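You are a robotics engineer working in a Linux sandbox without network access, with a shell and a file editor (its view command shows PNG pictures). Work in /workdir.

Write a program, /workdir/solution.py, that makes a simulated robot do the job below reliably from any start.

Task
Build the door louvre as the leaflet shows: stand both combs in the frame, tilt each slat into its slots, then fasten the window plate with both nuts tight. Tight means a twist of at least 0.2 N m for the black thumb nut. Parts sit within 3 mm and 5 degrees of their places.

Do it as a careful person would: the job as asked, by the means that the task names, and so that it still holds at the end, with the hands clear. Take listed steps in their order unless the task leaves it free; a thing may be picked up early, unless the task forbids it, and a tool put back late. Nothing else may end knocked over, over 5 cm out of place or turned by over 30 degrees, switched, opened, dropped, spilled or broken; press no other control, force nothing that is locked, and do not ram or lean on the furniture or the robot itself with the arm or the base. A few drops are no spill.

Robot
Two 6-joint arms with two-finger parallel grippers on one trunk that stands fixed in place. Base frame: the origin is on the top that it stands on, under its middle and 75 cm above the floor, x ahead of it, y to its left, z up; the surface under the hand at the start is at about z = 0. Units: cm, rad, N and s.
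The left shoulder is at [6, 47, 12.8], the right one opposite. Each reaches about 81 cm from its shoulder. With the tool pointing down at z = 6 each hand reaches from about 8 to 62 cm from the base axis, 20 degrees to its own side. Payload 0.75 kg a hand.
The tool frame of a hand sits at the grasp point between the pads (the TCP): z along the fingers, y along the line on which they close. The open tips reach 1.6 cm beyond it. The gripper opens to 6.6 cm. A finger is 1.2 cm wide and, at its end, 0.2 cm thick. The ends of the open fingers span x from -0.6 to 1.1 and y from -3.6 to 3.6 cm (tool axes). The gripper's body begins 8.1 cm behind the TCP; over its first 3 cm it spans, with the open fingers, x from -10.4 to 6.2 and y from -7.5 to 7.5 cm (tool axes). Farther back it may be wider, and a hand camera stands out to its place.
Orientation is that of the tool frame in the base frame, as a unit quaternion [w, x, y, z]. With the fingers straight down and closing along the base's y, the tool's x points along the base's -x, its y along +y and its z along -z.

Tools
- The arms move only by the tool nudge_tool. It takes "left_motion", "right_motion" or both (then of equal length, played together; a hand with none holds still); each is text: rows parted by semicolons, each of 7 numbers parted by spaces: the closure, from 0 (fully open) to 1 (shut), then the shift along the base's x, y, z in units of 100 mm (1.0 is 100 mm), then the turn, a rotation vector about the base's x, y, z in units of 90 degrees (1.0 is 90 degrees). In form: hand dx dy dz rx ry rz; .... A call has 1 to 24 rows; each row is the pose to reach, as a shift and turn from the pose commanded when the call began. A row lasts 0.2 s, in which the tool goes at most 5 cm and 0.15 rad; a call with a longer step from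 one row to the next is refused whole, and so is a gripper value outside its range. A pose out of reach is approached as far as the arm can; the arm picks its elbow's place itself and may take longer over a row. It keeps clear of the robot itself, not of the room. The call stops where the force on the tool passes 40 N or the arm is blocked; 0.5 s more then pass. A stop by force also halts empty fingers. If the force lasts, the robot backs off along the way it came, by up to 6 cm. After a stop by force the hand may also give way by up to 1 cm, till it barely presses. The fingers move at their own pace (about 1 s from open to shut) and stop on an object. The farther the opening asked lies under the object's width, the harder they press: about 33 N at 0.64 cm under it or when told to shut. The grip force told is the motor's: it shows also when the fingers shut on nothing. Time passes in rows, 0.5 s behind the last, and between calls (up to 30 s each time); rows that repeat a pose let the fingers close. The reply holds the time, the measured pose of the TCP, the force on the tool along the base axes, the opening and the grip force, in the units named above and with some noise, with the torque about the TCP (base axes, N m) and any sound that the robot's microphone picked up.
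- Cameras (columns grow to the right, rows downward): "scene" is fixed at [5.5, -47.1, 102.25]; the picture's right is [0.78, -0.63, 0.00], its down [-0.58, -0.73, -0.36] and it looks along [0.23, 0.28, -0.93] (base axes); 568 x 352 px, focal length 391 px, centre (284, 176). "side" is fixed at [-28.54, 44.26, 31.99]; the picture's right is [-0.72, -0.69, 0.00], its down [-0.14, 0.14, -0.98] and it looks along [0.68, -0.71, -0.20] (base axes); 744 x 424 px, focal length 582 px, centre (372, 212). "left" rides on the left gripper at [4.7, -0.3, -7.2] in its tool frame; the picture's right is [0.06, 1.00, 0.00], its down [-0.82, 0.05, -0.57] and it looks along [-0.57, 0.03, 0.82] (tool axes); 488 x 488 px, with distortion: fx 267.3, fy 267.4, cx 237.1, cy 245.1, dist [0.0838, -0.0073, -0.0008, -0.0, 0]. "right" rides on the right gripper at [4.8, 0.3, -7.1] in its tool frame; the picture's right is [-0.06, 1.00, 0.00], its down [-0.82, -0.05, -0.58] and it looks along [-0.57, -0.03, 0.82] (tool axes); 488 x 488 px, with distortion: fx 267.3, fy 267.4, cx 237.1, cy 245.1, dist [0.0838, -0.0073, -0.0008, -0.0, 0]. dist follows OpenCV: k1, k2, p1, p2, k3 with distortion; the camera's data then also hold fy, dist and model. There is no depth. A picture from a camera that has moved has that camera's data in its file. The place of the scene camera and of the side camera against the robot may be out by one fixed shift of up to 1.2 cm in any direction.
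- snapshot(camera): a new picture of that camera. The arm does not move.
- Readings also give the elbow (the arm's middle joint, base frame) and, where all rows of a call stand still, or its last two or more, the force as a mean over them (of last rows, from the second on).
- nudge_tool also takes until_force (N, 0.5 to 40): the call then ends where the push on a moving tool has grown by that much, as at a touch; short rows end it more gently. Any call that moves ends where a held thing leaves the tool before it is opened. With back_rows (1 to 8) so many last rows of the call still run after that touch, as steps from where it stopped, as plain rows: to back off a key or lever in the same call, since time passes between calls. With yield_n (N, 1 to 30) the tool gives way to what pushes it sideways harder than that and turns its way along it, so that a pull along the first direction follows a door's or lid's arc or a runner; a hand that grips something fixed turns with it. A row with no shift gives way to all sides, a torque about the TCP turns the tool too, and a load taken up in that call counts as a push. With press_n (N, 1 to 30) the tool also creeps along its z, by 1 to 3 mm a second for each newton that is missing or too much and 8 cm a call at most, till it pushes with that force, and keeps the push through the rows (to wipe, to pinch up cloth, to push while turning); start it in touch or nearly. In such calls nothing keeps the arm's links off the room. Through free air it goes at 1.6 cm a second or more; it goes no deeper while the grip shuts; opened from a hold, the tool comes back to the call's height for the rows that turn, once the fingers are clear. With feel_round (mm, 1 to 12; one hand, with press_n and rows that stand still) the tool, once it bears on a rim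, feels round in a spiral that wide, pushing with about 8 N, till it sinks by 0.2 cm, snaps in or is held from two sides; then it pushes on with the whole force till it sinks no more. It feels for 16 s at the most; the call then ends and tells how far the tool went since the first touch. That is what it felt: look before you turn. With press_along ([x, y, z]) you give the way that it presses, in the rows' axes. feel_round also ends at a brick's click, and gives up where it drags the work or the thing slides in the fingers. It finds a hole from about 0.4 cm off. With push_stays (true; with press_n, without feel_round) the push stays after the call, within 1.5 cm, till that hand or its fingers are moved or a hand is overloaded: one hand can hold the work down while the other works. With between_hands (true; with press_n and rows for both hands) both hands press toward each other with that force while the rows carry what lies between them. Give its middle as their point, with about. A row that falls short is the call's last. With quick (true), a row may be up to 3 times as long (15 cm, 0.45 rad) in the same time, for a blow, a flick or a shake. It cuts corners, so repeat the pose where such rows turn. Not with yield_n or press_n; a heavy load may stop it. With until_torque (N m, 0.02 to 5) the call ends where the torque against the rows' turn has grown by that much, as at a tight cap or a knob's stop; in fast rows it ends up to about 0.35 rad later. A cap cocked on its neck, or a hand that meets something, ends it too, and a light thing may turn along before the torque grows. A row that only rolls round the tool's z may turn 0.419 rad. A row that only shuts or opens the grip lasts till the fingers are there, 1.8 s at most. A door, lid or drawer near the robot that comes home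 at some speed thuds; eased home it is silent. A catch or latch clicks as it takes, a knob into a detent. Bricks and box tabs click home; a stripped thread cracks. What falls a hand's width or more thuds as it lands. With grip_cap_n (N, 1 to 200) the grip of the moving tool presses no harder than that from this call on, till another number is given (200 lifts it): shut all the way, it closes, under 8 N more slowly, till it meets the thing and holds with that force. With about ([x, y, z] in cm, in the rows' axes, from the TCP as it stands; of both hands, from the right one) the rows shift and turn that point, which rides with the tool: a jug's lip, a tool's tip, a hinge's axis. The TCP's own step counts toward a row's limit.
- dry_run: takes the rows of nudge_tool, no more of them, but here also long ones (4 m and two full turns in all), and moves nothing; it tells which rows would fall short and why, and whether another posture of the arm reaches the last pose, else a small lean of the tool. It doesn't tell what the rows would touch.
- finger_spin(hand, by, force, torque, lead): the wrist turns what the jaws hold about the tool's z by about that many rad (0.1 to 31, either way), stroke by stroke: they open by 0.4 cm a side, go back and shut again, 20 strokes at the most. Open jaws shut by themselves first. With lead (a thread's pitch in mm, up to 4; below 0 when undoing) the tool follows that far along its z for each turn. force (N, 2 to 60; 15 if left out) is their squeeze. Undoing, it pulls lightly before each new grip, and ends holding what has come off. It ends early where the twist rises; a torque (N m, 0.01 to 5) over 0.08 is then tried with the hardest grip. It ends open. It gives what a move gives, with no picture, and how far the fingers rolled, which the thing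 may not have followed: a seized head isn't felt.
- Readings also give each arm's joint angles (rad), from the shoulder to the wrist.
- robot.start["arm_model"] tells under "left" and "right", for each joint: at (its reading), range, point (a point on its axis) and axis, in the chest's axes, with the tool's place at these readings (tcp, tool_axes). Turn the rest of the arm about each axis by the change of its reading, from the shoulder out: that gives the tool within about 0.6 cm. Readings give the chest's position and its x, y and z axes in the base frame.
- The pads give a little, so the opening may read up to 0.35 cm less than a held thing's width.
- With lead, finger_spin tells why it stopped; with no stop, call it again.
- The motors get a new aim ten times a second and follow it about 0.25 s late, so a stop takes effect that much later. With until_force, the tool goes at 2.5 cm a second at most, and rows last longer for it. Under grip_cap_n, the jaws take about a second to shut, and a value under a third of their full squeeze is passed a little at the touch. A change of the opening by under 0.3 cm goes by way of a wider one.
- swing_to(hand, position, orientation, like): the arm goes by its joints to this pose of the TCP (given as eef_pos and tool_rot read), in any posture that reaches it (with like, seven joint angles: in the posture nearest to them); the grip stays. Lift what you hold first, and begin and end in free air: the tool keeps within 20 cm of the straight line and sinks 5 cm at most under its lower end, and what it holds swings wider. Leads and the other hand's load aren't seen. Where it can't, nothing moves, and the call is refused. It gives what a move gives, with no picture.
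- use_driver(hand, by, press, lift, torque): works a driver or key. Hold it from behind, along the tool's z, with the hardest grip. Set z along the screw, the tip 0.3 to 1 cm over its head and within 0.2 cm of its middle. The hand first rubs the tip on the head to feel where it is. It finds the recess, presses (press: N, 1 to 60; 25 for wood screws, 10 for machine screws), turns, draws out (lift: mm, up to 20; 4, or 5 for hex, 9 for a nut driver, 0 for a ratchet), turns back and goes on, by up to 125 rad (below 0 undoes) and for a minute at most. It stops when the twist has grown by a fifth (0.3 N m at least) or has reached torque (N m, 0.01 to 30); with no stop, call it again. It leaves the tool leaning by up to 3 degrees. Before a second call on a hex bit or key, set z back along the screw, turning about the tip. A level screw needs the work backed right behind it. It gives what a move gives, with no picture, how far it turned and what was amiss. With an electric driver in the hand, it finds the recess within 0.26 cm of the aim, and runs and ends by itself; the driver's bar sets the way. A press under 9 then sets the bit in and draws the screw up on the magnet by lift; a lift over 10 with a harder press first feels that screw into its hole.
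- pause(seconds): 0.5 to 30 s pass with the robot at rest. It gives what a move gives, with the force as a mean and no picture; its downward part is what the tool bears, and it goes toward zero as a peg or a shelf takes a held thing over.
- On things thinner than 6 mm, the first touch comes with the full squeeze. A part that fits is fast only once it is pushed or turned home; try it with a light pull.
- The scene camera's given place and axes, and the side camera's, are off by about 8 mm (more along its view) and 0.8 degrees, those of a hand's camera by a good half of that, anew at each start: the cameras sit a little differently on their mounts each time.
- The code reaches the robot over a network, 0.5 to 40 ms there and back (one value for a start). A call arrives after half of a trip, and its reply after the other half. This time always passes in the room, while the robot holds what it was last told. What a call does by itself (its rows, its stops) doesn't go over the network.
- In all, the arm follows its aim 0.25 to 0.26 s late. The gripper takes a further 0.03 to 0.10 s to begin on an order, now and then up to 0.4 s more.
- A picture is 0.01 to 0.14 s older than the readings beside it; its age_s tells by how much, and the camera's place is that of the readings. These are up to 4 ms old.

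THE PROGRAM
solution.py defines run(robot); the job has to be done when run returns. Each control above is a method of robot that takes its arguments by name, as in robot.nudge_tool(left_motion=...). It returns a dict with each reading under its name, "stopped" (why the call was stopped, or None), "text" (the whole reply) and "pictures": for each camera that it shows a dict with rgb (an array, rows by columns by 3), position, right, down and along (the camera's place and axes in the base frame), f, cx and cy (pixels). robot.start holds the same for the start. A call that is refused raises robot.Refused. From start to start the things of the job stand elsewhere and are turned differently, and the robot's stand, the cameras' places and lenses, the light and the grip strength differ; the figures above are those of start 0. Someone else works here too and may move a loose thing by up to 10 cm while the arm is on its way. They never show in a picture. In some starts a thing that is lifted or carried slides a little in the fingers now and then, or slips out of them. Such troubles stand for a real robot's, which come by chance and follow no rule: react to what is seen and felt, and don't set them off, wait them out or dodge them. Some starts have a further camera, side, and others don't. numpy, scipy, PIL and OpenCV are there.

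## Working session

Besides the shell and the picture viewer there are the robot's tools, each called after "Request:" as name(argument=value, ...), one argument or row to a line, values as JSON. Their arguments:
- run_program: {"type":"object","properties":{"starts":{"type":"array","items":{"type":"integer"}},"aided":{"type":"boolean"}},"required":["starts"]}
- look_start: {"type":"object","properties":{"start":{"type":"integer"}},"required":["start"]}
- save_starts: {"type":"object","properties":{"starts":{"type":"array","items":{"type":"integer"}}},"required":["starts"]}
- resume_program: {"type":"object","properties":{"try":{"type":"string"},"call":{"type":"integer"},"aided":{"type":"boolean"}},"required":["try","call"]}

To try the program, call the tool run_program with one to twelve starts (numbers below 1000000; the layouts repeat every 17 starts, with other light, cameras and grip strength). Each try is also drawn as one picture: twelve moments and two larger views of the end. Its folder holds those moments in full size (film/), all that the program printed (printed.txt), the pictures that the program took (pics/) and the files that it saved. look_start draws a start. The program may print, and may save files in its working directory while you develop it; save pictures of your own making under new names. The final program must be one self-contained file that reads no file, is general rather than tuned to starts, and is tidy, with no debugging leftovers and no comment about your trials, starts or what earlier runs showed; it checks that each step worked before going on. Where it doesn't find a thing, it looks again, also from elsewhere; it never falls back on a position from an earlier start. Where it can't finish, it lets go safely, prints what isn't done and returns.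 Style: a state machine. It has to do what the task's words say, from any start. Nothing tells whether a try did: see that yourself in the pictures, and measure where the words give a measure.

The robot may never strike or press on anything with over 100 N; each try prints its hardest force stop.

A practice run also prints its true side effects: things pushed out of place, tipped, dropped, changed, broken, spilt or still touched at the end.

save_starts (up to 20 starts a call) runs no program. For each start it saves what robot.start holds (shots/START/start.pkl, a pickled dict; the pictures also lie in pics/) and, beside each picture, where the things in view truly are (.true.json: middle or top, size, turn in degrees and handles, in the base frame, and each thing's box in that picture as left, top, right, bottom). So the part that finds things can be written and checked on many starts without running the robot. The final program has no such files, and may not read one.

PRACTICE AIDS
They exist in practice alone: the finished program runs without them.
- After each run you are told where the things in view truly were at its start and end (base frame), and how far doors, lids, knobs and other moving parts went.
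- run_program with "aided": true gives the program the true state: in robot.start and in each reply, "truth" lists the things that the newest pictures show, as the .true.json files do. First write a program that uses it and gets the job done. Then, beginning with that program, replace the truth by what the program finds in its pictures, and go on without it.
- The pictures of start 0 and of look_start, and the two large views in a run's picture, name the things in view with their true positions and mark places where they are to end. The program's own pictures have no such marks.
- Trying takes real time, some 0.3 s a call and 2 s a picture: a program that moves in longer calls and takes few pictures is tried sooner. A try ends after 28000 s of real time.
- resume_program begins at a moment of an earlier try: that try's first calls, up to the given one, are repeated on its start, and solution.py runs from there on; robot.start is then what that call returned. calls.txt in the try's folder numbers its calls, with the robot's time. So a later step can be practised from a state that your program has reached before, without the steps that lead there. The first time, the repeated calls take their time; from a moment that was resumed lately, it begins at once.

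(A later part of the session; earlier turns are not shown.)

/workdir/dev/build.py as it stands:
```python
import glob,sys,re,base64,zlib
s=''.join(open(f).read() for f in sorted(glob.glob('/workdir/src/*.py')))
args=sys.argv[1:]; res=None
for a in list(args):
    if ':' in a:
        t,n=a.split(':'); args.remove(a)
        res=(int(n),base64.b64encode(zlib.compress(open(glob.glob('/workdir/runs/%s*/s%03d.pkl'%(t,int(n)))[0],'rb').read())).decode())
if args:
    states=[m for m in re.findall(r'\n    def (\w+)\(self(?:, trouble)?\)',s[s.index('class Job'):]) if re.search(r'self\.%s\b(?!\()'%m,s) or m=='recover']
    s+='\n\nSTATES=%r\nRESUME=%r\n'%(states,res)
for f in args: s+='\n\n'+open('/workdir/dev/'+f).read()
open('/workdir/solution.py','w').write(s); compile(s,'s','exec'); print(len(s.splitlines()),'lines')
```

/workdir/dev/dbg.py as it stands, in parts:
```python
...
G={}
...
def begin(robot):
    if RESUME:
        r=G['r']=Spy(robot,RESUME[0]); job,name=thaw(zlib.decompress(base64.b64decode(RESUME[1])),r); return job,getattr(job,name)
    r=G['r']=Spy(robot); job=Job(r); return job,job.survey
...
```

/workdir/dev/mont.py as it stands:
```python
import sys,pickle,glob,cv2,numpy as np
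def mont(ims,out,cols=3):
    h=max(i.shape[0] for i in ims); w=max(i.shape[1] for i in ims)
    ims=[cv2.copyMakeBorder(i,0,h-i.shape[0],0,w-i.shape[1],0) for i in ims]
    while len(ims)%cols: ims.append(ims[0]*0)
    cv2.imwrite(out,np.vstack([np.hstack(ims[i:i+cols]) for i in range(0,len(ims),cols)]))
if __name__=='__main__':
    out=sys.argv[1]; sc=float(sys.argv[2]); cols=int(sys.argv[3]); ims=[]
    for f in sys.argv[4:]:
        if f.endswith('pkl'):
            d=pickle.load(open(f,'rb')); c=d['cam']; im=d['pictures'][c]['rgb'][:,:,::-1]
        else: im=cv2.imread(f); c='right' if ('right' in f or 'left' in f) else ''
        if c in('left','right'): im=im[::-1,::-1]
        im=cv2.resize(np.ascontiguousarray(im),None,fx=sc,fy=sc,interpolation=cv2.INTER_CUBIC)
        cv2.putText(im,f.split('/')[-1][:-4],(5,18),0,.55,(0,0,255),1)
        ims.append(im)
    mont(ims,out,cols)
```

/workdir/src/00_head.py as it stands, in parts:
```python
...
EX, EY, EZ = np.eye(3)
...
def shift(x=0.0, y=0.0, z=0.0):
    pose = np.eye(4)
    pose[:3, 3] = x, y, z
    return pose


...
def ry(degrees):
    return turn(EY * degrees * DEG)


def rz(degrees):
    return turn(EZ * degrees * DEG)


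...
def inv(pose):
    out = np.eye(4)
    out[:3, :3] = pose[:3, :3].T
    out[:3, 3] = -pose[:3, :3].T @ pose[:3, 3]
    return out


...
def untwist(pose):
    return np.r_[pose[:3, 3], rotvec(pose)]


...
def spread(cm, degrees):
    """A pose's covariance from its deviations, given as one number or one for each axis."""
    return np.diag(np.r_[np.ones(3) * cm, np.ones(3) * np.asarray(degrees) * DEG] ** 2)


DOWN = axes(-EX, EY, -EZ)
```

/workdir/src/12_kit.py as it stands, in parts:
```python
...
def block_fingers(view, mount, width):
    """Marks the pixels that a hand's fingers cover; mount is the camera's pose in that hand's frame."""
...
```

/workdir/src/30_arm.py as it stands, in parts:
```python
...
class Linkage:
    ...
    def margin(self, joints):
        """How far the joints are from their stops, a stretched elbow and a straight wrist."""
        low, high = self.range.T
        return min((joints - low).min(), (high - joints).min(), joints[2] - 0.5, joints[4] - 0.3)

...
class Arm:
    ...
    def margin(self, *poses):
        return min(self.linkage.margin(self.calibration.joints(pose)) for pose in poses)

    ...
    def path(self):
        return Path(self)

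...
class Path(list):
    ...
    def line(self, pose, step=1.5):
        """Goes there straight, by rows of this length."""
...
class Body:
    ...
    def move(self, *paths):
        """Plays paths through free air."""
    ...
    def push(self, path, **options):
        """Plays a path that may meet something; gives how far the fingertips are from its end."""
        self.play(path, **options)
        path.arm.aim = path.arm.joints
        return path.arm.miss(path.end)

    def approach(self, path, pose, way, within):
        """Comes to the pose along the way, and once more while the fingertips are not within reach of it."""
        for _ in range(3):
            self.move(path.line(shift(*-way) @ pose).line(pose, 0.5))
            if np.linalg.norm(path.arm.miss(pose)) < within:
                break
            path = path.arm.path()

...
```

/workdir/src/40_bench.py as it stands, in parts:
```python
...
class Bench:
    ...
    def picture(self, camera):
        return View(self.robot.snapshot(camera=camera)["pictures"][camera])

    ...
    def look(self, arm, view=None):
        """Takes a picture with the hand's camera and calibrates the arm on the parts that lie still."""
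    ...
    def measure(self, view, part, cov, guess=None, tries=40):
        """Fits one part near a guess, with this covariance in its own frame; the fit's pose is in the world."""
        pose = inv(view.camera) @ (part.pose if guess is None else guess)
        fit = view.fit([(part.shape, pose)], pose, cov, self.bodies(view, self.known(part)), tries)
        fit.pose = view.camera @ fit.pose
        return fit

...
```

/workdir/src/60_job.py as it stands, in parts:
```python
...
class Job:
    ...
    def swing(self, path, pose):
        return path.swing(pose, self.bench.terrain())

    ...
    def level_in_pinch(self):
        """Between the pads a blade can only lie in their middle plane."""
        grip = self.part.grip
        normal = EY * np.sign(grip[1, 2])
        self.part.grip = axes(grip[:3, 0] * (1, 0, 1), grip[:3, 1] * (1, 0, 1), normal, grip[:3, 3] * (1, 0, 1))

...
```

Request:
run_program(
  starts=[0,3],
  aided=true,
)

```text
start 0: the program ran to its end; ended at 56 s after 36 calls; force stops 0; side effects: lv comb0 is still touched; picture: runs/008_start0/film.png
truly, at the start (base frame, cm): comb plate middle [25.0, -24.5, 2.9], turned -90.0 degrees; comb plate middle [36.2, -59.0, 2.9], turned 0.0 degrees; louvre slat middle [43.6, -6.5, 2.8], turned -90.0 degrees; louvre slat middle [29.8, -6.5, 2.8], turned -90.0 degrees; louvre slat middle [43.6, -0.3, 2.8], turned -90.0 degrees; louvre slat middle [29.8, -0.3, 2.8], turned -90.0 degrees; louvre slat middle [43.6, 5.9, 2.8], turned -90.0 degrees; louvre slat middle [29.8, 5.9, 2.8], turned -90.0 degrees; louvre slat middle [43.6, 12.1, 2.8], turned -90.0 degrees; louvre slat middle [29.8, 12.1, 2.8], turned -90.0 degrees; louvre slat middle [31.2, -24.5, 2.8], turned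 0.0 degrees; small window plate middle [36.2, -47.3, 2.8], turned 0.0 degrees; black thumb nut middle [17.2, -10.4, 0.8], turned 161.0 degrees; black thumb nut middle [18.9, -15.1, 0.8], turned -77.0 degrees; louvre frame middle [42.4, -24.5, 4.3], turned -90.0 degrees; green kitting board middle [36.2, -24.5, 1.4], turned -90.0 degrees
truly, at the end (base frame, cm): comb plate middle [47.1, -24.5, 6.5], turned -90.0 degrees; comb plate middle [36.2, -59.0, 2.9], turned 0.0 degrees; louvre slat middle [43.6, -6.5, 2.8], turned -90.0 degrees; louvre slat middle [29.8, -6.5, 2.8], turned -90.0 degrees; louvre slat middle [43.6, -0.3, 2.8], turned -90.0 degrees; louvre slat middle [29.8, -0.3, 2.8], turned -90.0 degrees; louvre slat middle [43.6, 5.9, 2.8], turned -90.0 degrees; louvre slat middle [29.8, 5.9, 2.8], turned -90.0 degrees; louvre slat middle [43.6, 12.1, 2.8], turned -90.0 degrees; louvre slat middle [29.8, 12.1, 2.8], turned -90.0 degrees; louvre slat middle [31.2, -24.5, 2.8], turned 0.0 degrees; small window plate middle [36.2, -47.3, 2.8], turned 0.0 degrees; black thumb nut middle [17.2, -10.4, 0.8], turned 161.0 degrees; black thumb nut middle [18.9, -15.1, 0.8], turned -77.0 degrees; louvre frame middle [42.4, -24.5, 4.3], turned -90.0 degrees; green kitting board middle [36.2, -24.5, 1.4], turned -90.0 degrees
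   look  r 0.82 485 [ 0.15 -0.12  0.12 -0.19 -0.1  -0.03]
           meas    0.91 247 [-0.01 -0.12  0.03  0.04 -0.06 -0.02]
  19       look  l 0.90 581 [-0.13 -0.04  0.1   0.25  0.16  0.3 ]
           meas    0.98 167 [ 0.01 -0.04  0.14 -0.05 -0.47  0.12]
  20  30.0 move  l [ 0.21  0.04  0.05 -0.13  0.17  0.45] F [-2.4  4.   1.9] w 6.21
  21  31.6 grip  l [ 0.05 -0.1  -0.01  0.09  0.4  -0.05] F [-0.8  1.7 -0.2] w 4.28
  22  33.0 grip  r [ 0.05 -0.04 -0.02  0.16  0.16 -0.33] F [1.1 0.5 0.3] w 5.85
  23  34.5 move  r [ 0.04 -0.08  0.17  0.12  0.02 -0.01] F [ 1.9  1.6 -0.9] w 6.6
== hand_over call 23 t 34 real 68 steps left 14
  24  39.1 move  l [-0.08 -0.1  -0.45  0.34  0.04  0.05] F [ 2.1 -4.1 -1.8] w 4.28
  24  39.1 move  r [-0.07  0.07  0.04  0.32  0.28  0.13] F [-2.8 -3.1 -1.4] w 2.07
  25       look  l 0.97 350 [-0.07  0.01  0.06 -0.11 -0.06  0.08]
           meas    0.96 203 [ 0.07  0.08  0.09 -0.69  0.88 -0.1 ]
  26       look  r 0.82 767 [ 0.01 -0.03  0.03 -0.03  0.07  0.01]
           meas    0.98 129 [ 0.01  0.01 -0.15  0.05 -0.27 -0.01]
  27  41.6 move  r [ 0.03  0.04  0.11 -0.01 -0.17 -0.02] F [-1.   0.4  2.4] w 2.07
  28  42.8 grip  r [-0.01 -0.06 -0.1  -0.23 -0.   -0.  ] F [-0.1 -0.1  1.6] w 0.24
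  29  43.7 grip  l [ 0.06 -0.01  0.11  0.   -0.01  0.33] F [ 2.4 -2.7 -1.6] w 5.98
  30  45.0 move  l [-0.02 -0.12  0.08  0.12  0.11  0.01] F [ 2.2 -3.1 -2.2] w 6.6
== gauge call 30 t 45 real 85 steps left 14
  31       look  l 0.91 635 [-0.02  0.02  0.04 -0.09  0.14 -0.09]
           meas    1.00 173 [ 0.04 -0.01  0.2  -0.34  0.18 -0.08]
== insert call 31 t 45 real 86 steps left 14
  32  49.8 move  r [ 0.04 -0.06  0.03 -0.1  -0.17  0.16] F [-0.6 -0.2  0.4] w 0.24
  32  49.8 move  l [-0.13  0.12  0.16 -0.04  0.13  0.18] F [ 0.  -0.4 -1.2] w 6.6
  33       look  r 0.94 350 [ 0.01  0.07  0.02  0.08 -0.02  0.06]
           meas    0.99 106 [ 0.    0.   -0.01  0.   -0.07 -0.  ]
  34  51.4 move  r [-0.11  0.03 -0.01  0.04  0.17 -0.17] F [ 0.2 -0.7 -0.2] w 0.24
  35  54.3 push  r [ 0.09 -0.11  0.24  0.37  0.17 -0.42] F [ 1.8 -0.8  1.7] w 0.24
  SAYS 36 nudge_tool stopped in row 5 (right hand): the force on the tool changed by as much as was asked; the commanded pose now lies on the row's line, as far along as the tool got | stopped= stopped in row 5 (right hand): the force on the tool changed by as much as was a
  36  56.1 push  r [-0.04 -0.22  2.83  0.12  0.09 -0.27] F [-2.5  0.3 -0.1] w 0.24
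TROUBLE the part did not slide in
END 36 56.1 104.61460995674133

start 3: the program ran to its end; ended at 139 s after 94 calls; force stops 0; side effects: none; picture: runs/008_start3/film.png
truly, at the start (base frame, cm): comb plate middle [25.0, -24.5, 2.9], turned -90.0 degrees; comb plate middle [36.2, -59.0, 2.9], turned 0.0 degrees; louvre slat middle [43.6, -6.5, 2.8], turned -90.0 degrees; louvre slat middle [29.8, -6.5, 2.8], turned -90.0 degrees; louvre slat middle [43.6, -0.3, 2.8], turned -90.0 degrees; louvre slat middle [29.8, -0.3, 2.8], turned -90.0 degrees; louvre slat middle [43.6, 5.9, 2.8], turned -90.0 degrees; louvre slat middle [29.8, 5.9, 2.8], turned -90.0 degrees; louvre slat middle [43.6, 12.1, 2.8], turned -90.0 degrees; louvre slat middle [29.8, 12.1, 2.8], turned -90.0 degrees; louvre slat middle [31.2, -24.5, 2.8], turned 0.0 degrees; small window plate middle [36.2, -47.3, 2.8], turned 0.0 degrees; black thumb nut middle [16.8, -16.3, 0.8], turned -49.0 degrees; black thumb nut middle [30.3, -14.7, 2.0], turned 68.0 degrees; louvre frame middle [42.4, -24.5, 4.3], turned -90.0 degrees; green kitting board middle [36.2, -24.5, 1.4], turned -90.0 degrees
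truly, at the end (base frame, cm): comb plate middle [25.0, -24.5, 2.9], turned -90.0 degrees; comb plate middle [36.2, -59.0, 2.9], turned 0.0 degrees; louvre slat middle [43.6, -6.5, 2.8], turned -90.0 degrees; louvre slat middle [29.8, -6.5, 2.8], turned -90.0 degrees; louvre slat middle [43.6, -0.3, 2.8], turned -90.0 degrees; louvre slat middle [29.8, -0.3, 2.8], turned -90.0 degrees; louvre slat middle [43.6, 5.9, 2.8], turned -90.0 degrees; louvre slat middle [29.8, 5.9, 2.8], turned -90.0 degrees; louvre slat middle [43.6, 12.1, 2.8], turned -90.0 degrees; louvre slat middle [29.8, 12.1, 2.8], turned -90.0 degrees; louvre slat middle [31.2, -24.5, 2.8], turned 0.0 degrees; small window plate middle [42.5, -24.5, 6.1], turned 90.0 degrees; black thumb nut middle [16.8, -16.3, 0.8], turned -49.0 degrees; black thumb nut middle [30.3, -14.7, 2.0], turned 68.0 degrees; louvre frame middle [42.4, -24.5, 4.3], turned -90.0 degrees; green kitting board middle [36.2, -24.5, 1.4], turned -90.0 degrees
0.17] F [-2.3 -1.6 -1.8] w 2.16
  SAYS 76 nudge_tool the right tool went since the first touch: [-0.11, -0.18, -1.11] | stopped= None
  76 122.5 felt  r [ 0.07 -0.04 -1.35  1.1  -1.57 -0.19] F [-1.5  1.3  4.4] w 2.16
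  77 123.2 anch  r [ 0.07 -0.03 -1.35  1.18 -1.48 -0.18] F [-0.3 -1.  -1.4] w 2.16
  78       look  r 0.98 646 [-0.   -0.03  0.03 -0.05  0.03 -0.04]
           meas    0.87 117 [-0.   -0.01 -0.04  0.65  1.1   0.3 ]
  79       look  l 0.92 981 [-0.02 -0.02 -0.01 -0.01  0.13 -0.01]
           meas    0.92 315 [-0.02 -0.01  0.02 -0.02 -0.04  0.04]
    L sees rel seat [-0.09 -0.07  0.07 -0.88 -0.1   0.14] model [-0.06 -0.05  0.05 -0.85 -0.06  0.1 ]
   truth comb plate [25.0, -24.5, 2.9] -90.0 0
   truth comb plate [36.2, -59.0, 2.9] 0.0 0
   truth small window plate [42.4, -24.6, 6.2] 90.0 1
  81 125.7 push  r [ 0.21  0.01  0.17 -0.02 -0.11 -0.28] F [-0.1  0.6 -4.1] w 2.16
  82       look  r 0.97 724 [ 0.02  0.02  0.   -0.03  0.02  0.02]
           meas    0.90 121 [-0.    0.   -0.   -0.07 -0.    0.  ]
  83       look  l 0.89 1147 [-0.02 -0.04 -0.    0.01  0.1  -0.05]
           meas    0.83 289 [ 0.04 -0.01  0.02  0.14 -0.04  0.09]
    L sees rel seat [ 0.02 -0.22  2.5  -0.03 -0.02 -0.18] model [-0.02 -0.21  2.48 -0.18  0.02 -0.27]
  84 127.7 move  r [ 0.16  0.03  0.08 -0.19 -0.03 -0.11] F [ 0.6 -0.3 -1.1] w 2.16
  85 128.9 move  r [-0.06 -0.03  0.09 -0.03 -0.02 -0.1 ] F [ 0.2  0.2 -0.9] w 2.16
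  86 134.2 push  r [ 0.12  0.17 -0.06  0.14 -0.18 -0.1 ] F [ 5.1  2.9 -3.6] w 2.16
  87 135.2 push  r [ 0.08  0.05 -0.    0.05  0.06 -0.09] F [-3.1 -1.1 -3.2] w 2.16
  88       look  r 0.98 679 [ 0.02  0.01 -0.03 -0.02 -0.06 -0.06]
           meas    0.80 109 [-0.   -0.   -0.03  0.38 -0.09  0.07]
  89       look  l 0.92 1052 [-0.01 -0.03  0.    0.01  0.01  0.07]
           meas    0.87 298 [ 0.06  0.05 -0.04  0.29  0.   -0.02]
    L sees rel seat [ 0.1  -0.04  0.52  0.74 -0.14 -0.05] model [ 0.03 -0.09  0.56  0.45 -0.14 -0.03]
   truth comb plate [25.0, -24.5, 2.9] -90.0 0
   truth comb plate [36.2, -59.0, 2.9] 0.0 0
   truth small window plate [42.5, -24.5, 6.6] 90.0 1
  91 137.2 grip  r [ 0.29  0.11  0.11  0.09 -0.57  0.14] F [-2.  -1.  -0.3] w 3.15
  92 138.7 push  r [ 0.39  0.36  0.22  0.66 -0.48  0.08] F [ 0.4  0.2 -2.3] w 6.55
   truth small window plate [42.5, -24.5, 6.1] 90.0 0
  94       look  r 0.95 1537 [-0.04  0.07 -0.04  0.1   0.03 -0.15]
           meas    0.89 215 [-0.01 -0.07  0.03  0.13 -0.1   0.11]
saved 94
END 94 138.7 279.3937647342682
```

```bash
cd /workdir/runs; grep -v "look\|meas\|comb plate" 008_start3/printed.txt | cut -c1-170 | sed -n 7,200p; cd 008_start0; python3 ../../dev/mont.py ../../v/a.png 1.0 2 d033.jpg $(ls film/* | tail -2); ls film
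```

```text
  12  18.4 move  r [ 0.09  0.06  0.11 -0.24  0.19  0.01] F [2.7 0.5 0.1] w 6.6
  12  18.4 move  l [-0.04  0.05  0.16  0.08 -0.1  -0.35] F [ 0.8 -2.5  0.5] w 6.6
  14  20.7 move  r [-0.19  0.18 -0.11  0.08  0.3   0.01] F [-0.4  0.4  1.3] w 3.61
  15  21.9 move  r [ 0.08 -0.03 -0.18  0.2  -0.04 -0.45] F [0.  1.1 1.5] w 3.61
  16  23.1 move  r [-0.14 -0.06 -0.05 -0.27  0.17  0.35] F [0.1 0.6 1.9] w 3.61
  17  24.0 grip  r [ 0.05 -0.01 -0.09 -0.11 -0.35 -0.  ] F [ 0.6 -1.1  5.1] w 2.16
  18  25.6 move  r [-0.05  0.02 -0.06  0.11  0.09 -0.01] F [-0.5  0.5 -3.7] w 2.16
  20  29.5 move  r [-0.07 -0.2   0.13 -0.42  0.2   0.42] F [ 0.3 -0.4 -1.6] w 2.16
  20  29.5 move  l [ 0.14 -0.02  0.06 -0.2  -0.4   0.27] F [ 1.6 -0.5  0. ] w 6.6
margins 0.8746927626650467 -0.24766629797427542
    L sees rel seat [-0.14  0.04  2.41  0.08  0.39  0.37] model [-0.17  0.05  2.42  0.23  0.51  0.31]
  23  31.5 move  r [-0.18  0.11 -0.    0.3   0.08 -0.5 ] F [ 0.  -0.2 -0.3] w 2.16
  24  32.7 move  r [-0.03 -0.19 -0.21 -0.19  0.07  0.23] F [-0.2  0.1 -1.3] w 2.16
  25  33.8 move  r [ 0.18 -0.03 -0.05 -0.27 -0.01  0.15] F [ 1.1 -1.  -1.2] w 2.16
  26  39.2 push  r [ 0.09  0.17 -0.16 -0.03  0.08 -0.17] F [ 2.8  4.2 -3.1] w 2.16
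  27  40.2 push  r [-0.06  0.   -0.06 -0.19  0.23 -0.17] F [-0.7 -0.4 -1.2] w 2.16
    L sees rel seat [-0.05  0.11  0.4   1.5   0.64  0.03] model [-0.01  0.05  0.53  0.54  0.87 -0.05]
   truth small window plate [42.4, -24.5, 6.5] 90.0 2
  31  42.5 push  r [ 0.02  0.19 -0.15 -0.13 -0.02 -0.05] F [ 0.2  0.5 -4.7] w 2.16
    L sees rel seat [ 0.17 -0.02  2.07  0.95 -0.08  0.02] model [ 0.18 -0.03  2.14 -0.09  0.16 -0.02]
  34  44.5 move  r [ 0.07  0.12 -0.04 -0.08 -0.17  0.14] F [ 0.2  1.  -0.7] w 2.16
  35  49.9 push  r [ 0.11  0.15 -0.14  0.33 -0.07 -0.34] F [ 5.1  4.6 -2.4] w 2.16
  36  50.9 push  r [-0.04 -0.02  0.01 -0.   -0.08 -0.02] F [-2.3 -1.6 -2.4] w 2.16
    L sees rel seat [0.05 0.09 0.38 1.95 0.87 0.17] model [-0.02  0.05  0.52  0.74  0.96  0.18]
   truth small window plate [42.3, -24.5, 6.5] 90.0 2
  40  53.1 push  r [-0.04  0.02 -0.17 -0.22  0.18 -0.15] F [-0.2  0.4 -4.4] w 2.16
    L sees rel seat [ 0.02  0.06  1.98  1.45  0.14 -0.31] model [ 0.01  0.03  2.11  0.44  0.52 -0.24]
  43  55.1 move  r [-0.03 -0.03 -0.12 -0.03 -0.04  0.01] F [-0.3  0.5 -0.9] w 2.16
  44  60.5 push  r [ 0.11  0.16  0.08  0.3  -0.36 -0.16] F [ 5.2  4.6 -3.6] w 2.16
  45  61.5 push  r [ 0.03 -0.02  0.19  0.21 -0.11 -0.07] F [-2.9 -1.8 -2.7] w 2.16
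    L sees rel seat [ 0.05  0.01  0.66  1.71 -0.08  0.06] model [-0.02 -0.04  0.7   0.12 -0.13  0.02]
   truth small window plate [42.5, -24.5, 6.7] 90.0 1
  49  63.6 push  r [-0.09 -0.04  0.07 -0.04  0.1   0.26] F [ 0.1 -1.  -4.6] w 2.16
    L sees rel seat [-0.    0.12  2.26  1.61  0.15  0.22] model [-0.01  0.1   2.38  0.41  0.29  0.25]
  52  65.7 move  r [-0.04 -0.04  0.05 -0.12  0.09  0.16] F [-1.   0.3 -0.4] w 2.16
  53  71.0 push  r [ 0.12  0.12  0.02  0.13 -0.3   0.  ] F [ 4.6  4.6 -3.4] w 2.16
  54  72.0 push  r [ 0.03  0.01  0.05  0.13 -0.3   0.  ] F [-1.8 -1.9 -1.7] w 2.16
    L sees rel seat [-0.01 -0.02  0.44  1.97  0.1  -0.03] model [ 0.01 -0.05  0.54  0.26  0.03 -0.03]
   truth small window plate [42.5, -24.5, 6.6] 90.0 2
  58  74.1 push  r [ 0.03  0.15 -0.07  0.05  0.33  0.14] F [ 1.1  0.  -3.8] w 2.16
    L sees rel seat [0.19 0.02 2.14 1.99 0.12 0.08] model [ 0.16 -0.02  2.25  0.85  0.42  0.07]
  61  76.0 move  r [-0.03  0.12  0.15  0.16 -0.03  0.14] F [-0.6  0.1 -1.5] w 2.16
  62  77.1 move  r [-0.04  0.04 -0.    0.   -0.03 -0.02] F [ 0.7  0.9 -0.8] w 2.16
  63  77.9 push  r [ 0.04  0.01  0.01  0.   -0.03 -0.11] F [-0.8  1.3 -1.1] w 2.16
  SAYS 64 nudge_tool the right tool went since the first touch: [0.0, -0.02, -0.18] | stopped= None
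  64  96.0 felt  r [ 0.09  0.04 -1.34  0.56  0.05  0.48] F [-0.8  3.9  5.4] w 2.16
  65  96.8 anch  r [ 0.07  0.03 -1.33  0.39  0.05  0.48] F [-1.9 -0.9 -1.2] w 2.16
    L sees rel seat [ 0.06 -0.06  0.01  0.1  -0.11  0.08] model [ 0.07 -0.08  0.01  0.02  0.09  0.  ]
   truth small window plate [42.5, -24.5, 6.1] 90.0 0
  69  99.2 push  r [-0.04 -0.08 -0.11 -0.27  0.17  0.16] F [ 0.6  0.1 -4.7] w 2.16
    L sees rel seat [-0.07  0.04  2.17  0.27  0.17  0.17] model [-0.07  0.05  2.2   0.41  0.5   0.15]
  72 101.2 move  r [-0.08 -0.   -0.14 -0.01  0.26 -0.  ] F [ 0.6  0.5 -0.5] w 2.16
  73 102.4 move  r [-0.04 -0.13 -0.13 -0.33 -0.08  0.14] F [-0.1 -0.4 -0.8] w 2.16
  74 103.6 move  r [-0.07 -0.08 -0.07 -0.08 -0.14 -0.18] F [ 0.5 -0.2 -1.1] w 2.16
  75 104.3 push  r [ 0.07  0.05  0.06  0.17 -0.21 -0.17] F [-2.3 -1.6 -1.8] w 2.16
  SAYS 76 nudge_tool the right tool went since the first touch: [-0.11, -0.18, -1.11] | stopped= None
  76 122.5 felt  r [ 0.07 -0.04 -1.35  1.1  -1.57 -0.19] F [-1.5  1.3  4.4] w 2.16
  77 123.2 anch  r [ 0.07 -0.03 -1.35  1.18 -1.48 -0.18] F [-0.3 -1.  -1.4] w 2.16
    L sees rel seat [-0.09 -0.07  0.07 -0.88 -0.1   0.14] model [-0.06 -0.05  0.05 -0.85 -0.06  0.1 ]
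   truth small window plate [42.4, -24.6, 6.2] 90.0 1
  81 125.7 push  r [ 0.21  0.01  0.17 -0.02 -0.11 -0.28] F [-0.1  0.6 -4.1] w 2.16
    L sees rel seat [ 0.02 -0.22  2.5  -0.03 -0.02 -0.18] model [-0.02 -0.21  2.48 -0.18  0.02 -0.27]
  84 127.7 move  r [ 0.16  0.03  0.08 -0.19 -0.03 -0.11] F [ 0.6 -0.3 -1.1] w 2.16
  85 128.9 move  r [-0.06 -0.03  0.09 -0.03 -0.02 -0.1 ] F [ 0.2  0.2 -0.9] w 2.16
  86 134.2 push  r [ 0.12  0.17 -0.06  0.14 -0.18 -0.1 ] F [ 5.1  2.9 -3.6] w 2.16
  87 135.2 push  r [ 0.08  0.05 -0.    0.05  0.06 -0.09] F [-3.1 -1.1 -3.2] w 2.16
    L sees rel seat [ 0.1  -0.04  0.52  0.74 -0.14 -0.05] model [ 0.03 -0.09  0.56  0.45 -0.14 -0.03]
   truth small window plate [42.5, -24.5, 6.6] 90.0 1
  91 137.2 grip  r [ 0.29  0.11  0.11  0.09 -0.57  0.14] F [-2.  -1.  -0.3] w 3.15
  92 138.7 push  r [ 0.39  0.36  0.22  0.66 -0.48  0.08] F [ 0.4  0.2 -2.3] w 6.55
   truth small window plate [42.5, -24.5, 6.1] 90.0 0
saved 94
END 94 138.7 279.3937647342682
00_0s.png
01_7s.png
02_14s.png
03_14s.png
04_20s.png
05_27s.png
06_33s.png
07_39s.png
08_45s.png
09_45s.png
10_51s.png
11_56s.png
```

View /workdir/runs/008_start0/film.png

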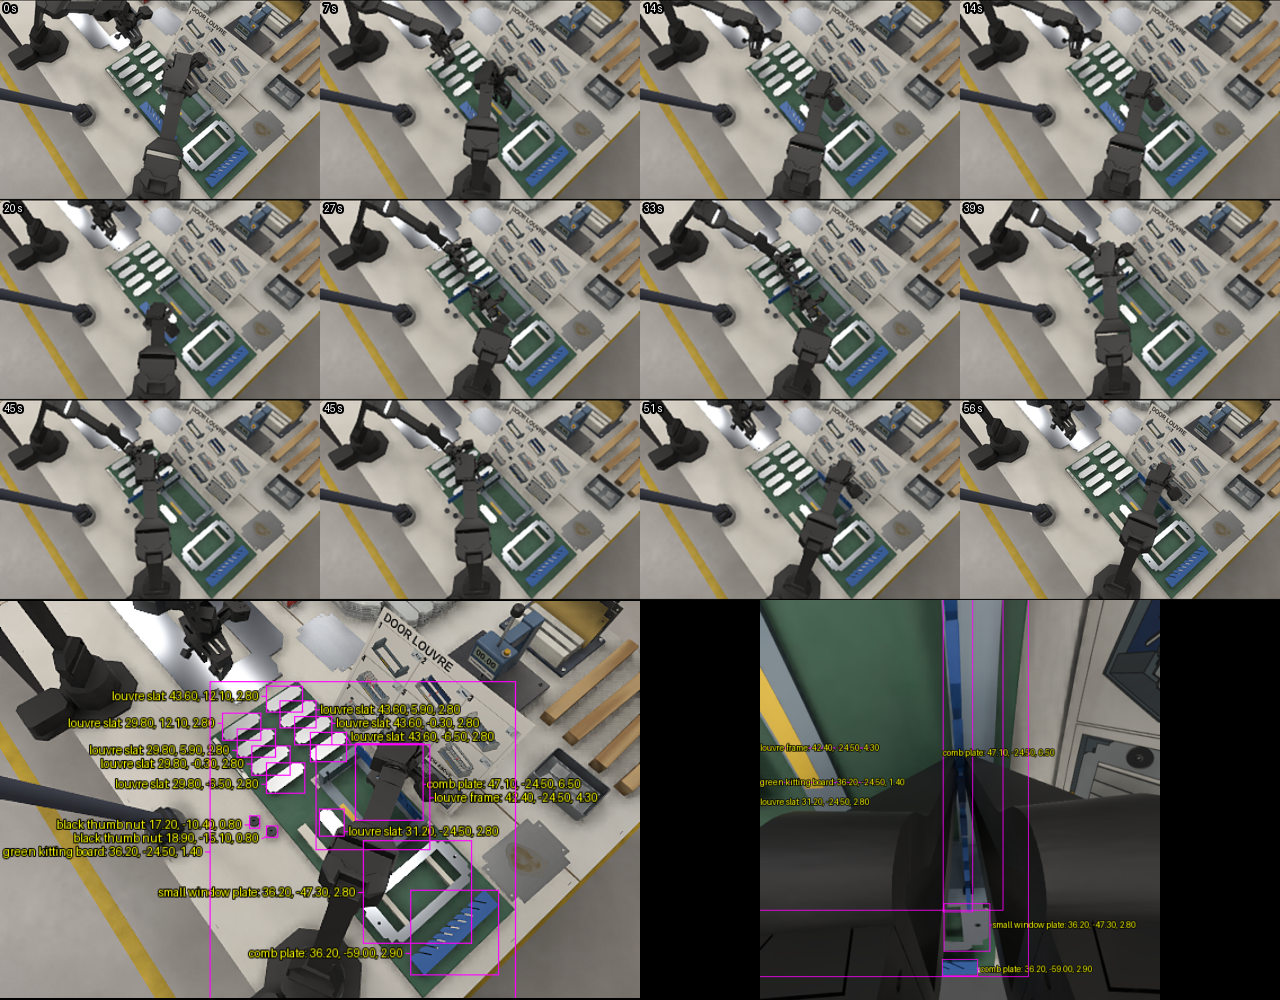

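```bash
cd /workdir/dev; cat > e4.py <<'E'
def truth(name):
    r=G['r']; r.snapshot(camera='scene'); T=[t for t in r.truth if name in t['name']]
    for t in T[:1]: print('   truth',t['name'],t['centre'],t['yaw'],t['tilt'],t['foot_top_z'])
    return T
def run(robot):
    job,state=begin(robot); r=G['r']; body,bench,L,R=job.body,job.bench,job.left,job.right; part=job.part; S=job.seat; F=bench.frame.pose
    def tool(out,x=0,y=0): return shift(x,y,out)@S@inv(part.grip)
    body.move(job.swing(R.path(),tool(8.4)).line(tool(5.7)),job.swing(L.path(),F@shift(-3,21,7)@rz(-45)@ry(-25)@DOWN))
    print(L.margin(L.pose)); bench.look(R)
    def see():
        f=bench.measure(bench.look(L),part,spread((.2,.3,.1),(.5,.5,3))); print('    L sees',untwist(inv(S)@f.pose)*D,'model',untwist(inv(S)@part.pose)*D); truth('comb')
    see()
    for x,y in ((0,0),(0,.25),(0,-.25),(.2,0),(-.2,0)):
        print('offset',x,y)
        body.approach(R.path(),tool(4.7,x,y),-EZ,.12)
        body.push(R.path().line(tool(3.7,x,y),.3)); see()
        body.push(R.path().line(tool(5.7,x,y),.5))
        if x==0 and y==0: see()
E
python3 build.py dbg.py e4.py 008_start0:31; cat ../runs/008_start0/calls.txt | cut -c1-100 | sed -n 29,38p
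```

```text
1449 lines
29 43.7 s nudge_tool
30 45.0 s nudge_tool
31 45.0 s snapshot
32 49.8 s nudge_tool
33 49.8 s snapshot
34 51.4 s nudge_tool
35 54.3 s nudge_tool
36 56.1 s nudge_tool
```

Request:
resume_program(
  try="008_start0",
  call=31,
  aided=true,
)

```text
start 0: the program ran to its end; ended at 82 s after 39 calls; force stops 0; side effects: lv comb0 is still touched; picture: runs/009_start0/film.png
truly, at the start (base frame, cm): comb plate middle [25.0, -24.5, 2.9], turned -90.0 degrees; comb plate middle [36.2, -59.0, 2.9], turned 0.0 degrees; louvre slat middle [43.6, -6.5, 2.8], turned -90.0 degrees; louvre slat middle [29.8, -6.5, 2.8], turned -90.0 degrees; louvre slat middle [43.6, -0.3, 2.8], turned -90.0 degrees; louvre slat middle [29.8, -0.3, 2.8], turned -90.0 degrees; louvre slat middle [43.6, 5.9, 2.8], turned -90.0 degrees; louvre slat middle [29.8, 5.9, 2.8], turned -90.0 degrees; louvre slat middle [43.6, 12.1, 2.8], turned -90.0 degrees; louvre slat middle [29.8, 12.1, 2.8], turned -90.0 degrees; louvre slat middle [31.2, -24.5, 2.8], turned 0.0 degrees; small window plate middle [36.2, -47.3, 2.8], turned 0.0 degrees; black thumb nut middle [17.2, -10.4, 0.8], turned 161.0 degrees; black thumb nut middle [18.9, -15.1, 0.8], turned -77.0 degrees; louvre frame middle [42.4, -24.5, 4.3], turned -90.0 degrees; green kitting board middle [36.2, -24.5, 1.4], turned -90.0 degrees
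truly, at the end (base frame, cm): comb plate middle [47.0, -24.3, 9.4], turned -90.0 degrees; comb plate middle [36.2, -59.0, 2.9], turned 0.0 degrees; louvre slat middle [43.6, -6.5, 2.8], turned -90.0 degrees; louvre slat middle [29.8, -6.5, 2.8], turned -90.0 degrees; louvre slat middle [43.6, -0.3, 2.8], turned -90.0 degrees; louvre slat middle [29.8, -0.3, 2.8], turned -90.0 degrees; louvre slat middle [43.6, 5.9, 2.8], turned -90.0 degrees; louvre slat middle [29.8, 5.9, 2.8], turned -90.0 degrees; louvre slat middle [43.6, 12.1, 2.8], turned -90.0 degrees; louvre slat middle [29.8, 12.1, 2.8], turned -90.0 degrees; louvre slat middle [31.2, -24.5, 2.8], turned 0.0 degrees; small window plate middle [36.2, -47.3, 2.8], turned 0.0 degrees; black thumb nut middle [17.2, -10.4, 0.8], turned 161.0 degrees; black thumb nut middle [18.9, -15.1, 0.8], turned -77.0 degrees; louvre frame middle [42.4, -24.5, 4.3], turned -90.0 degrees; green kitting board middle [36.2, -24.5, 1.4], turned -90.0 degrees
  2.9] w 0.24
  47       look  l 0.95 523 [-0.03  0.05  0.01  0.04  0.05  0.05]
           meas    0.93 182 [ 0.08 -0.   -0.06  0.16  0.36 -1.15]
    L sees [ 0.08  3.89 -0.16  0.17  0.02 -1.22] model [ 0.    3.9  -0.1  -0.   -0.34 -0.07]
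   truth comb plate [47.2, -24.4, 7.7] -90.0 90 [5.2, 10.1]
  49  62.1 push  r [ 0.03 -0.11 -0.31 -0.42  0.33 -0.16] F [ 1.   1.3 -0.5] w 0.24
offset 0 -0.25
  50  63.2 move  r [-0.03  0.05 -0.12  0.24  0.   -0.17] F [ 0.6 -0.3  0.2] w 0.24
  51  64.4 move  r [ 0.   -0.12 -0.08 -0.25  0.   -0.01] F [ 0.8  0.8 -0.8] w 0.24
  52  65.5 move  r [ 0.06 -0.05 -0.08 -0.   -0.08 -0.01] F [ 0.2 -0.1  0.7] w 0.24
  53  66.8 push  r [-0.    0.08  0.06 -0.01  0.25  0.14] F [-0.4 -0.2  0.3] w 0.24
  54       look  l 0.95 525 [-0.02  0.03  0.02  0.05  0.06  0.05]
           meas    0.95 180 [ 0.03  0.02 -0.06  0.15  0.18 -1.13]
    L sees [ 0.19  3.78 -0.05 -0.09  0.33 -1.13] model [ 0.16  3.76  0.01 -0.24  0.14  0.  ]
   truth comb plate [47.1, -24.6, 7.5] -90.0 90 [5.1, 10.0]
  56  68.6 push  r [-0.03  0.08 -0.22 -0.08  0.33  0.33] F [-0.2  0.1 -0.2] w 0.24
offset 0.2 0
  57  69.7 move  r [-0.02  0.02  0.14  0.07  0.   -0.33] F [-1.   0.4  0. ] w 0.24
  58  70.9 move  r [0.02 0.05 0.13 0.08 0.17 0.32] F [0.6 0.4 0.6] w 0.24
  59  72.0 move  r [-0.07 -0.03 -0.15 -0.01  0.25 -0.  ] F [0.9 0.7 0.3] w 0.24
  60  73.3 push  r [-0.07  0.05  0.21  0.15  0.08 -0.01] F [-1.9 -2.8  3.8] w 0.24
  61       look  l 0.93 514 [-0.02  0.03  0.02  0.06  0.06  0.02]
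           meas    0.95 193 [ 0.01  0.01 -0.06  0.09 -0.02 -1.27]
    L sees [-0.04  3.92 -0.19  0.   -0.03 -1.43] model [-0.05  3.91 -0.13 -0.08 -0.02 -0.15]
   truth comb plate [47.3, -24.4, 7.7] -90.0 89 [5.2, 10.2]
  63  75.1 push  r [ 0.09 -0.02 -0.27 -0.33  0.25  0.17] F [0.6 0.  0.2] w 0.24
offset -0.2 0
  64  76.2 move  r [-0.02 -0.05 -0.19 -0.01  0.25  0.15] F [1.4 0.4 0.8] w 0.24
  65  77.3 move  r [-0.01  0.   -0.17  0.07  0.16 -0.17] F [1.5 0.6 1.6] w 0.24
  66  78.5 move  r [-0.03  0.07 -0.02  0.06  0.16 -0.17] F [1.4 0.9 0.1] w 0.24
  67  79.9 push  r [ 0.07  0.14  0.28  0.39 -0.32 -0.18] F [ 0.6 -1.1  2.2] w 0.24
  68       look  l 0.95 524 [-0.03  0.06 -0.02  0.04  0.07  0.03]
           meas    0.93 189 [ 0.08  0.06 -0.07  0.12  0.42 -1.1 ]
    L sees [-0.07  4.04  0.05  0.45  0.24 -1.49] model [-0.15  3.98  0.12  0.33 -0.18 -0.39]
   truth comb plate [47.0, -24.3, 7.7] -90.0 90 [5.2, 10.2]
  70  81.6 push  r [ 0.02  0.08 -0.11 -0.01  0.25 -0.07] F [ 0.3 -0.2  0.4] w 0.24
```

```bash
cd /workdir/runs/009_start0; grep -v "look\|meas" printed.txt | head -24 | cut -c1-160; python3 ../../dev/mont.py ../../v/a.png 1.0 2 d034.jpg d040.jpg; ls *.jpg
```

```text
  32  50.4 move  r [-0.02 -0.1   0.01 -0.18 -0.09 -0.  ] F [-0.2 -0.2 -0.2] w 0.24
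  32  50.4 move  l [ 0.02  0.08 -0.01 -0.06  0.22  0.12] F [-2.4  4.5 -0.8] w 6.6
0.5594245425185222
    L sees [ 0.14  5.67 -0.01  0.2  -0.03  0.33] model [0.08 5.7  0.02 0.08 0.01 0.17]
   truth comb plate [47.1, -24.5, 9.5] -90.0 90 [7.2, 11.7]
offset 0 0
  36  52.1 move  r [-0.01  0.15  0.07  0.47 -0.08 -0.17] F [ 1.1 -0.2  0.6] w 0.24
  37  53.2 move  r [ 0.03 -0.11 -0.   -0.09 -0.16 -0.17] F [ 0.9  0.  -0.3] w 0.24
  38  54.6 push  r [ 0.03 -0.   -0.   -0.18  0.08 -0.02] F [ 0.4 -0.4  0.5] w 0.24
    L sees [ 0.06  3.75 -0.07  0.09  0.05  0.56] model [ 0.    3.7  -0.03 -0.08 -0.02  0.17]
   truth comb plate [47.2, -24.4, 7.5] -90.0 90 [5.2, 9.8]
  41  56.5 push  r [-0.03 -0.01 -0.31 -0.58  0.33 -0.16] F [ 0.  -0.3  0. ] w 0.24
    L sees [ 0.08  5.4  -0.01 -0.24  0.09  0.8 ] model [ 0.01  5.39  0.03 -0.33 -0.16  0.58]
   truth comb plate [47.1, -24.4, 9.2] -90.0 90 [6.8, 11.5]
offset 0 0.25
  44  58.0 move  r [-0.06  0.19  0.05  0.31  0.08 -0.  ] F [ 0.2 -0.1  1. ] w 0.24
  45  59.2 move  r [ 0.03  0.04  0.02 -0.02  0.08 -0.  ] F [0.7 1.3 0.4] w 0.24
  46  60.5 push  r [ 0.1  -0.25  0.2   0.07  0.   -0.34] F [-1.1 -1.7  2.9] w 0.24
    L sees [ 0.08  3.89 -0.16  0.17  0.02 -1.22] model [ 0.    3.9  -0.1  -0.   -0.34 -0.07]
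   truth comb plate [47.2, -24.4, 7.7] -90.0 90 [5.2, 10.1]
  49  62.1 push  r [ 0.03 -0.11 -0.31 -0.42  0.33 -0.16] F [ 1.   1.3 -0.5] w 0.24
offset 0 -0.25
  50  63.2 move  r [-0.03  0.05 -0.12  0.24  0.   -0.17] F [ 0.6 -0.3  0.2] w 0.24
  51  64.4 move  r [ 0.   -0.12 -0.08 -0.25  0.   -0.01] F [ 0.8  0.8 -0.8] w 0.24
d034.jpg
d039.jpg
d042.jpg
d047.jpg
d054.jpg
d061.jpg
d068.jpg[ WARN:0@0.017] global loadsave.cpp:275 findDecoder imread_('d040.jpg'): can't open/read file: check file path/integrity
Traceback (most recent call last):
  File "/workdir/runs/009_start0/../../dev/mont.py", line 14, in <module>
    im=cv2.resize(np.ascontiguousarray(im),None,fx=sc,fy=sc,interpolation=cv2.INTER_CUBIC)
cv2.error: OpenCV(4.12.0) :-1: error: (-5:Bad argument) in function 'resize'
> Overload resolution failed:
>  - src data type = object is not supported
>  - Expected Ptr<cv::UMat> for argument 'src'
```

View /workdir/v/a.png

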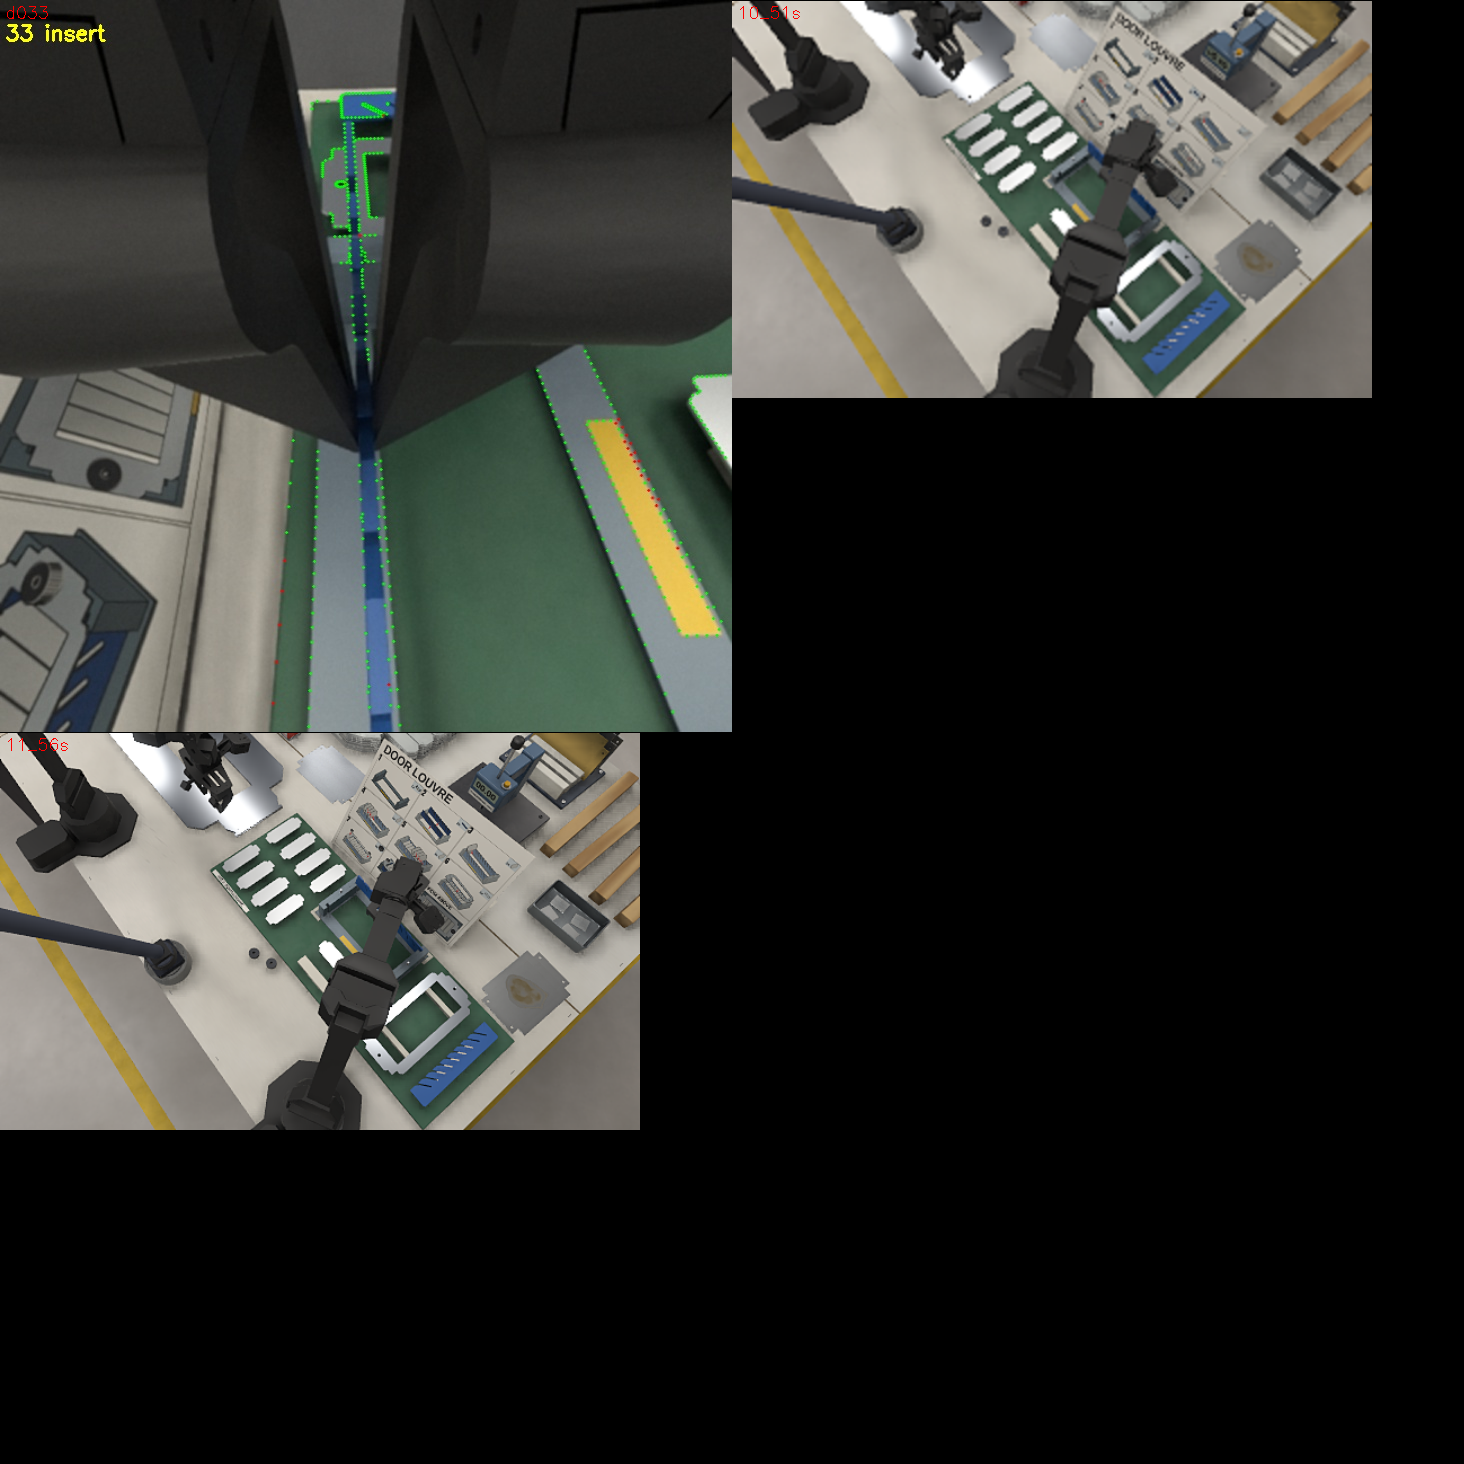

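```bash
cd /workdir/dev; cat > e4.py <<'E'
def run(robot):
    job,state=begin(robot); r=G['r']; body,bench,L,R=job.body,job.bench,job.left,job.right; part=job.part; S=job.seat; F=bench.frame.pose
    def tool(out,x=0,y=0): return shift(x,y,out)@S@inv(part.grip)
    body.move(job.swing(R.path(),tool(8.4)).line(tool(5.7)),job.swing(L.path(),F@shift(-3,21,7)@rz(-45)@ry(-25)@DOWN))
    bench.look(R); G['quiet']=1
    def see(up=False):
        v=bench.picture('left'); v.camera=L.camera
        for hand in body.arms: block_fingers(v,inv(hand.pose)@v.camera,hand.width)
        f=bench.measure(v,part,spread((.2,.3,.1),(.5,.5,3))); print('    L sees %.2f'%f.share,untwist(inv(S)@f.pose)*D,'model',untwist(inv(S)@part.pose)*D)
        if up: part.pose=f.pose; job.level_in_pinch()
    bench.look(L); see(True)
    for cap,x,y in ((200,0,.25),(200,.2,-.25),(200,-.2,.15),(8,0,.25),(8,.2,-.25),(8,-.2,.15),(8,.35,0)):
        print('offset',cap,x,y)
        body.move(R.path().line(tool(4.7,x,y),.5))
        body.push(R.path().line(tool(3.3,x,y),.3),grip_cap_n=cap); see()
        body.push(R.path().line(tool(-.2,x,y),.5),until_force=28); see()
        body.push(R.path().line(tool(5.7),1),grip_cap_n=200); see(True)
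E
python3 build.py dbg.py e4.py 008_start0:31
```

```text
1448 lines
```

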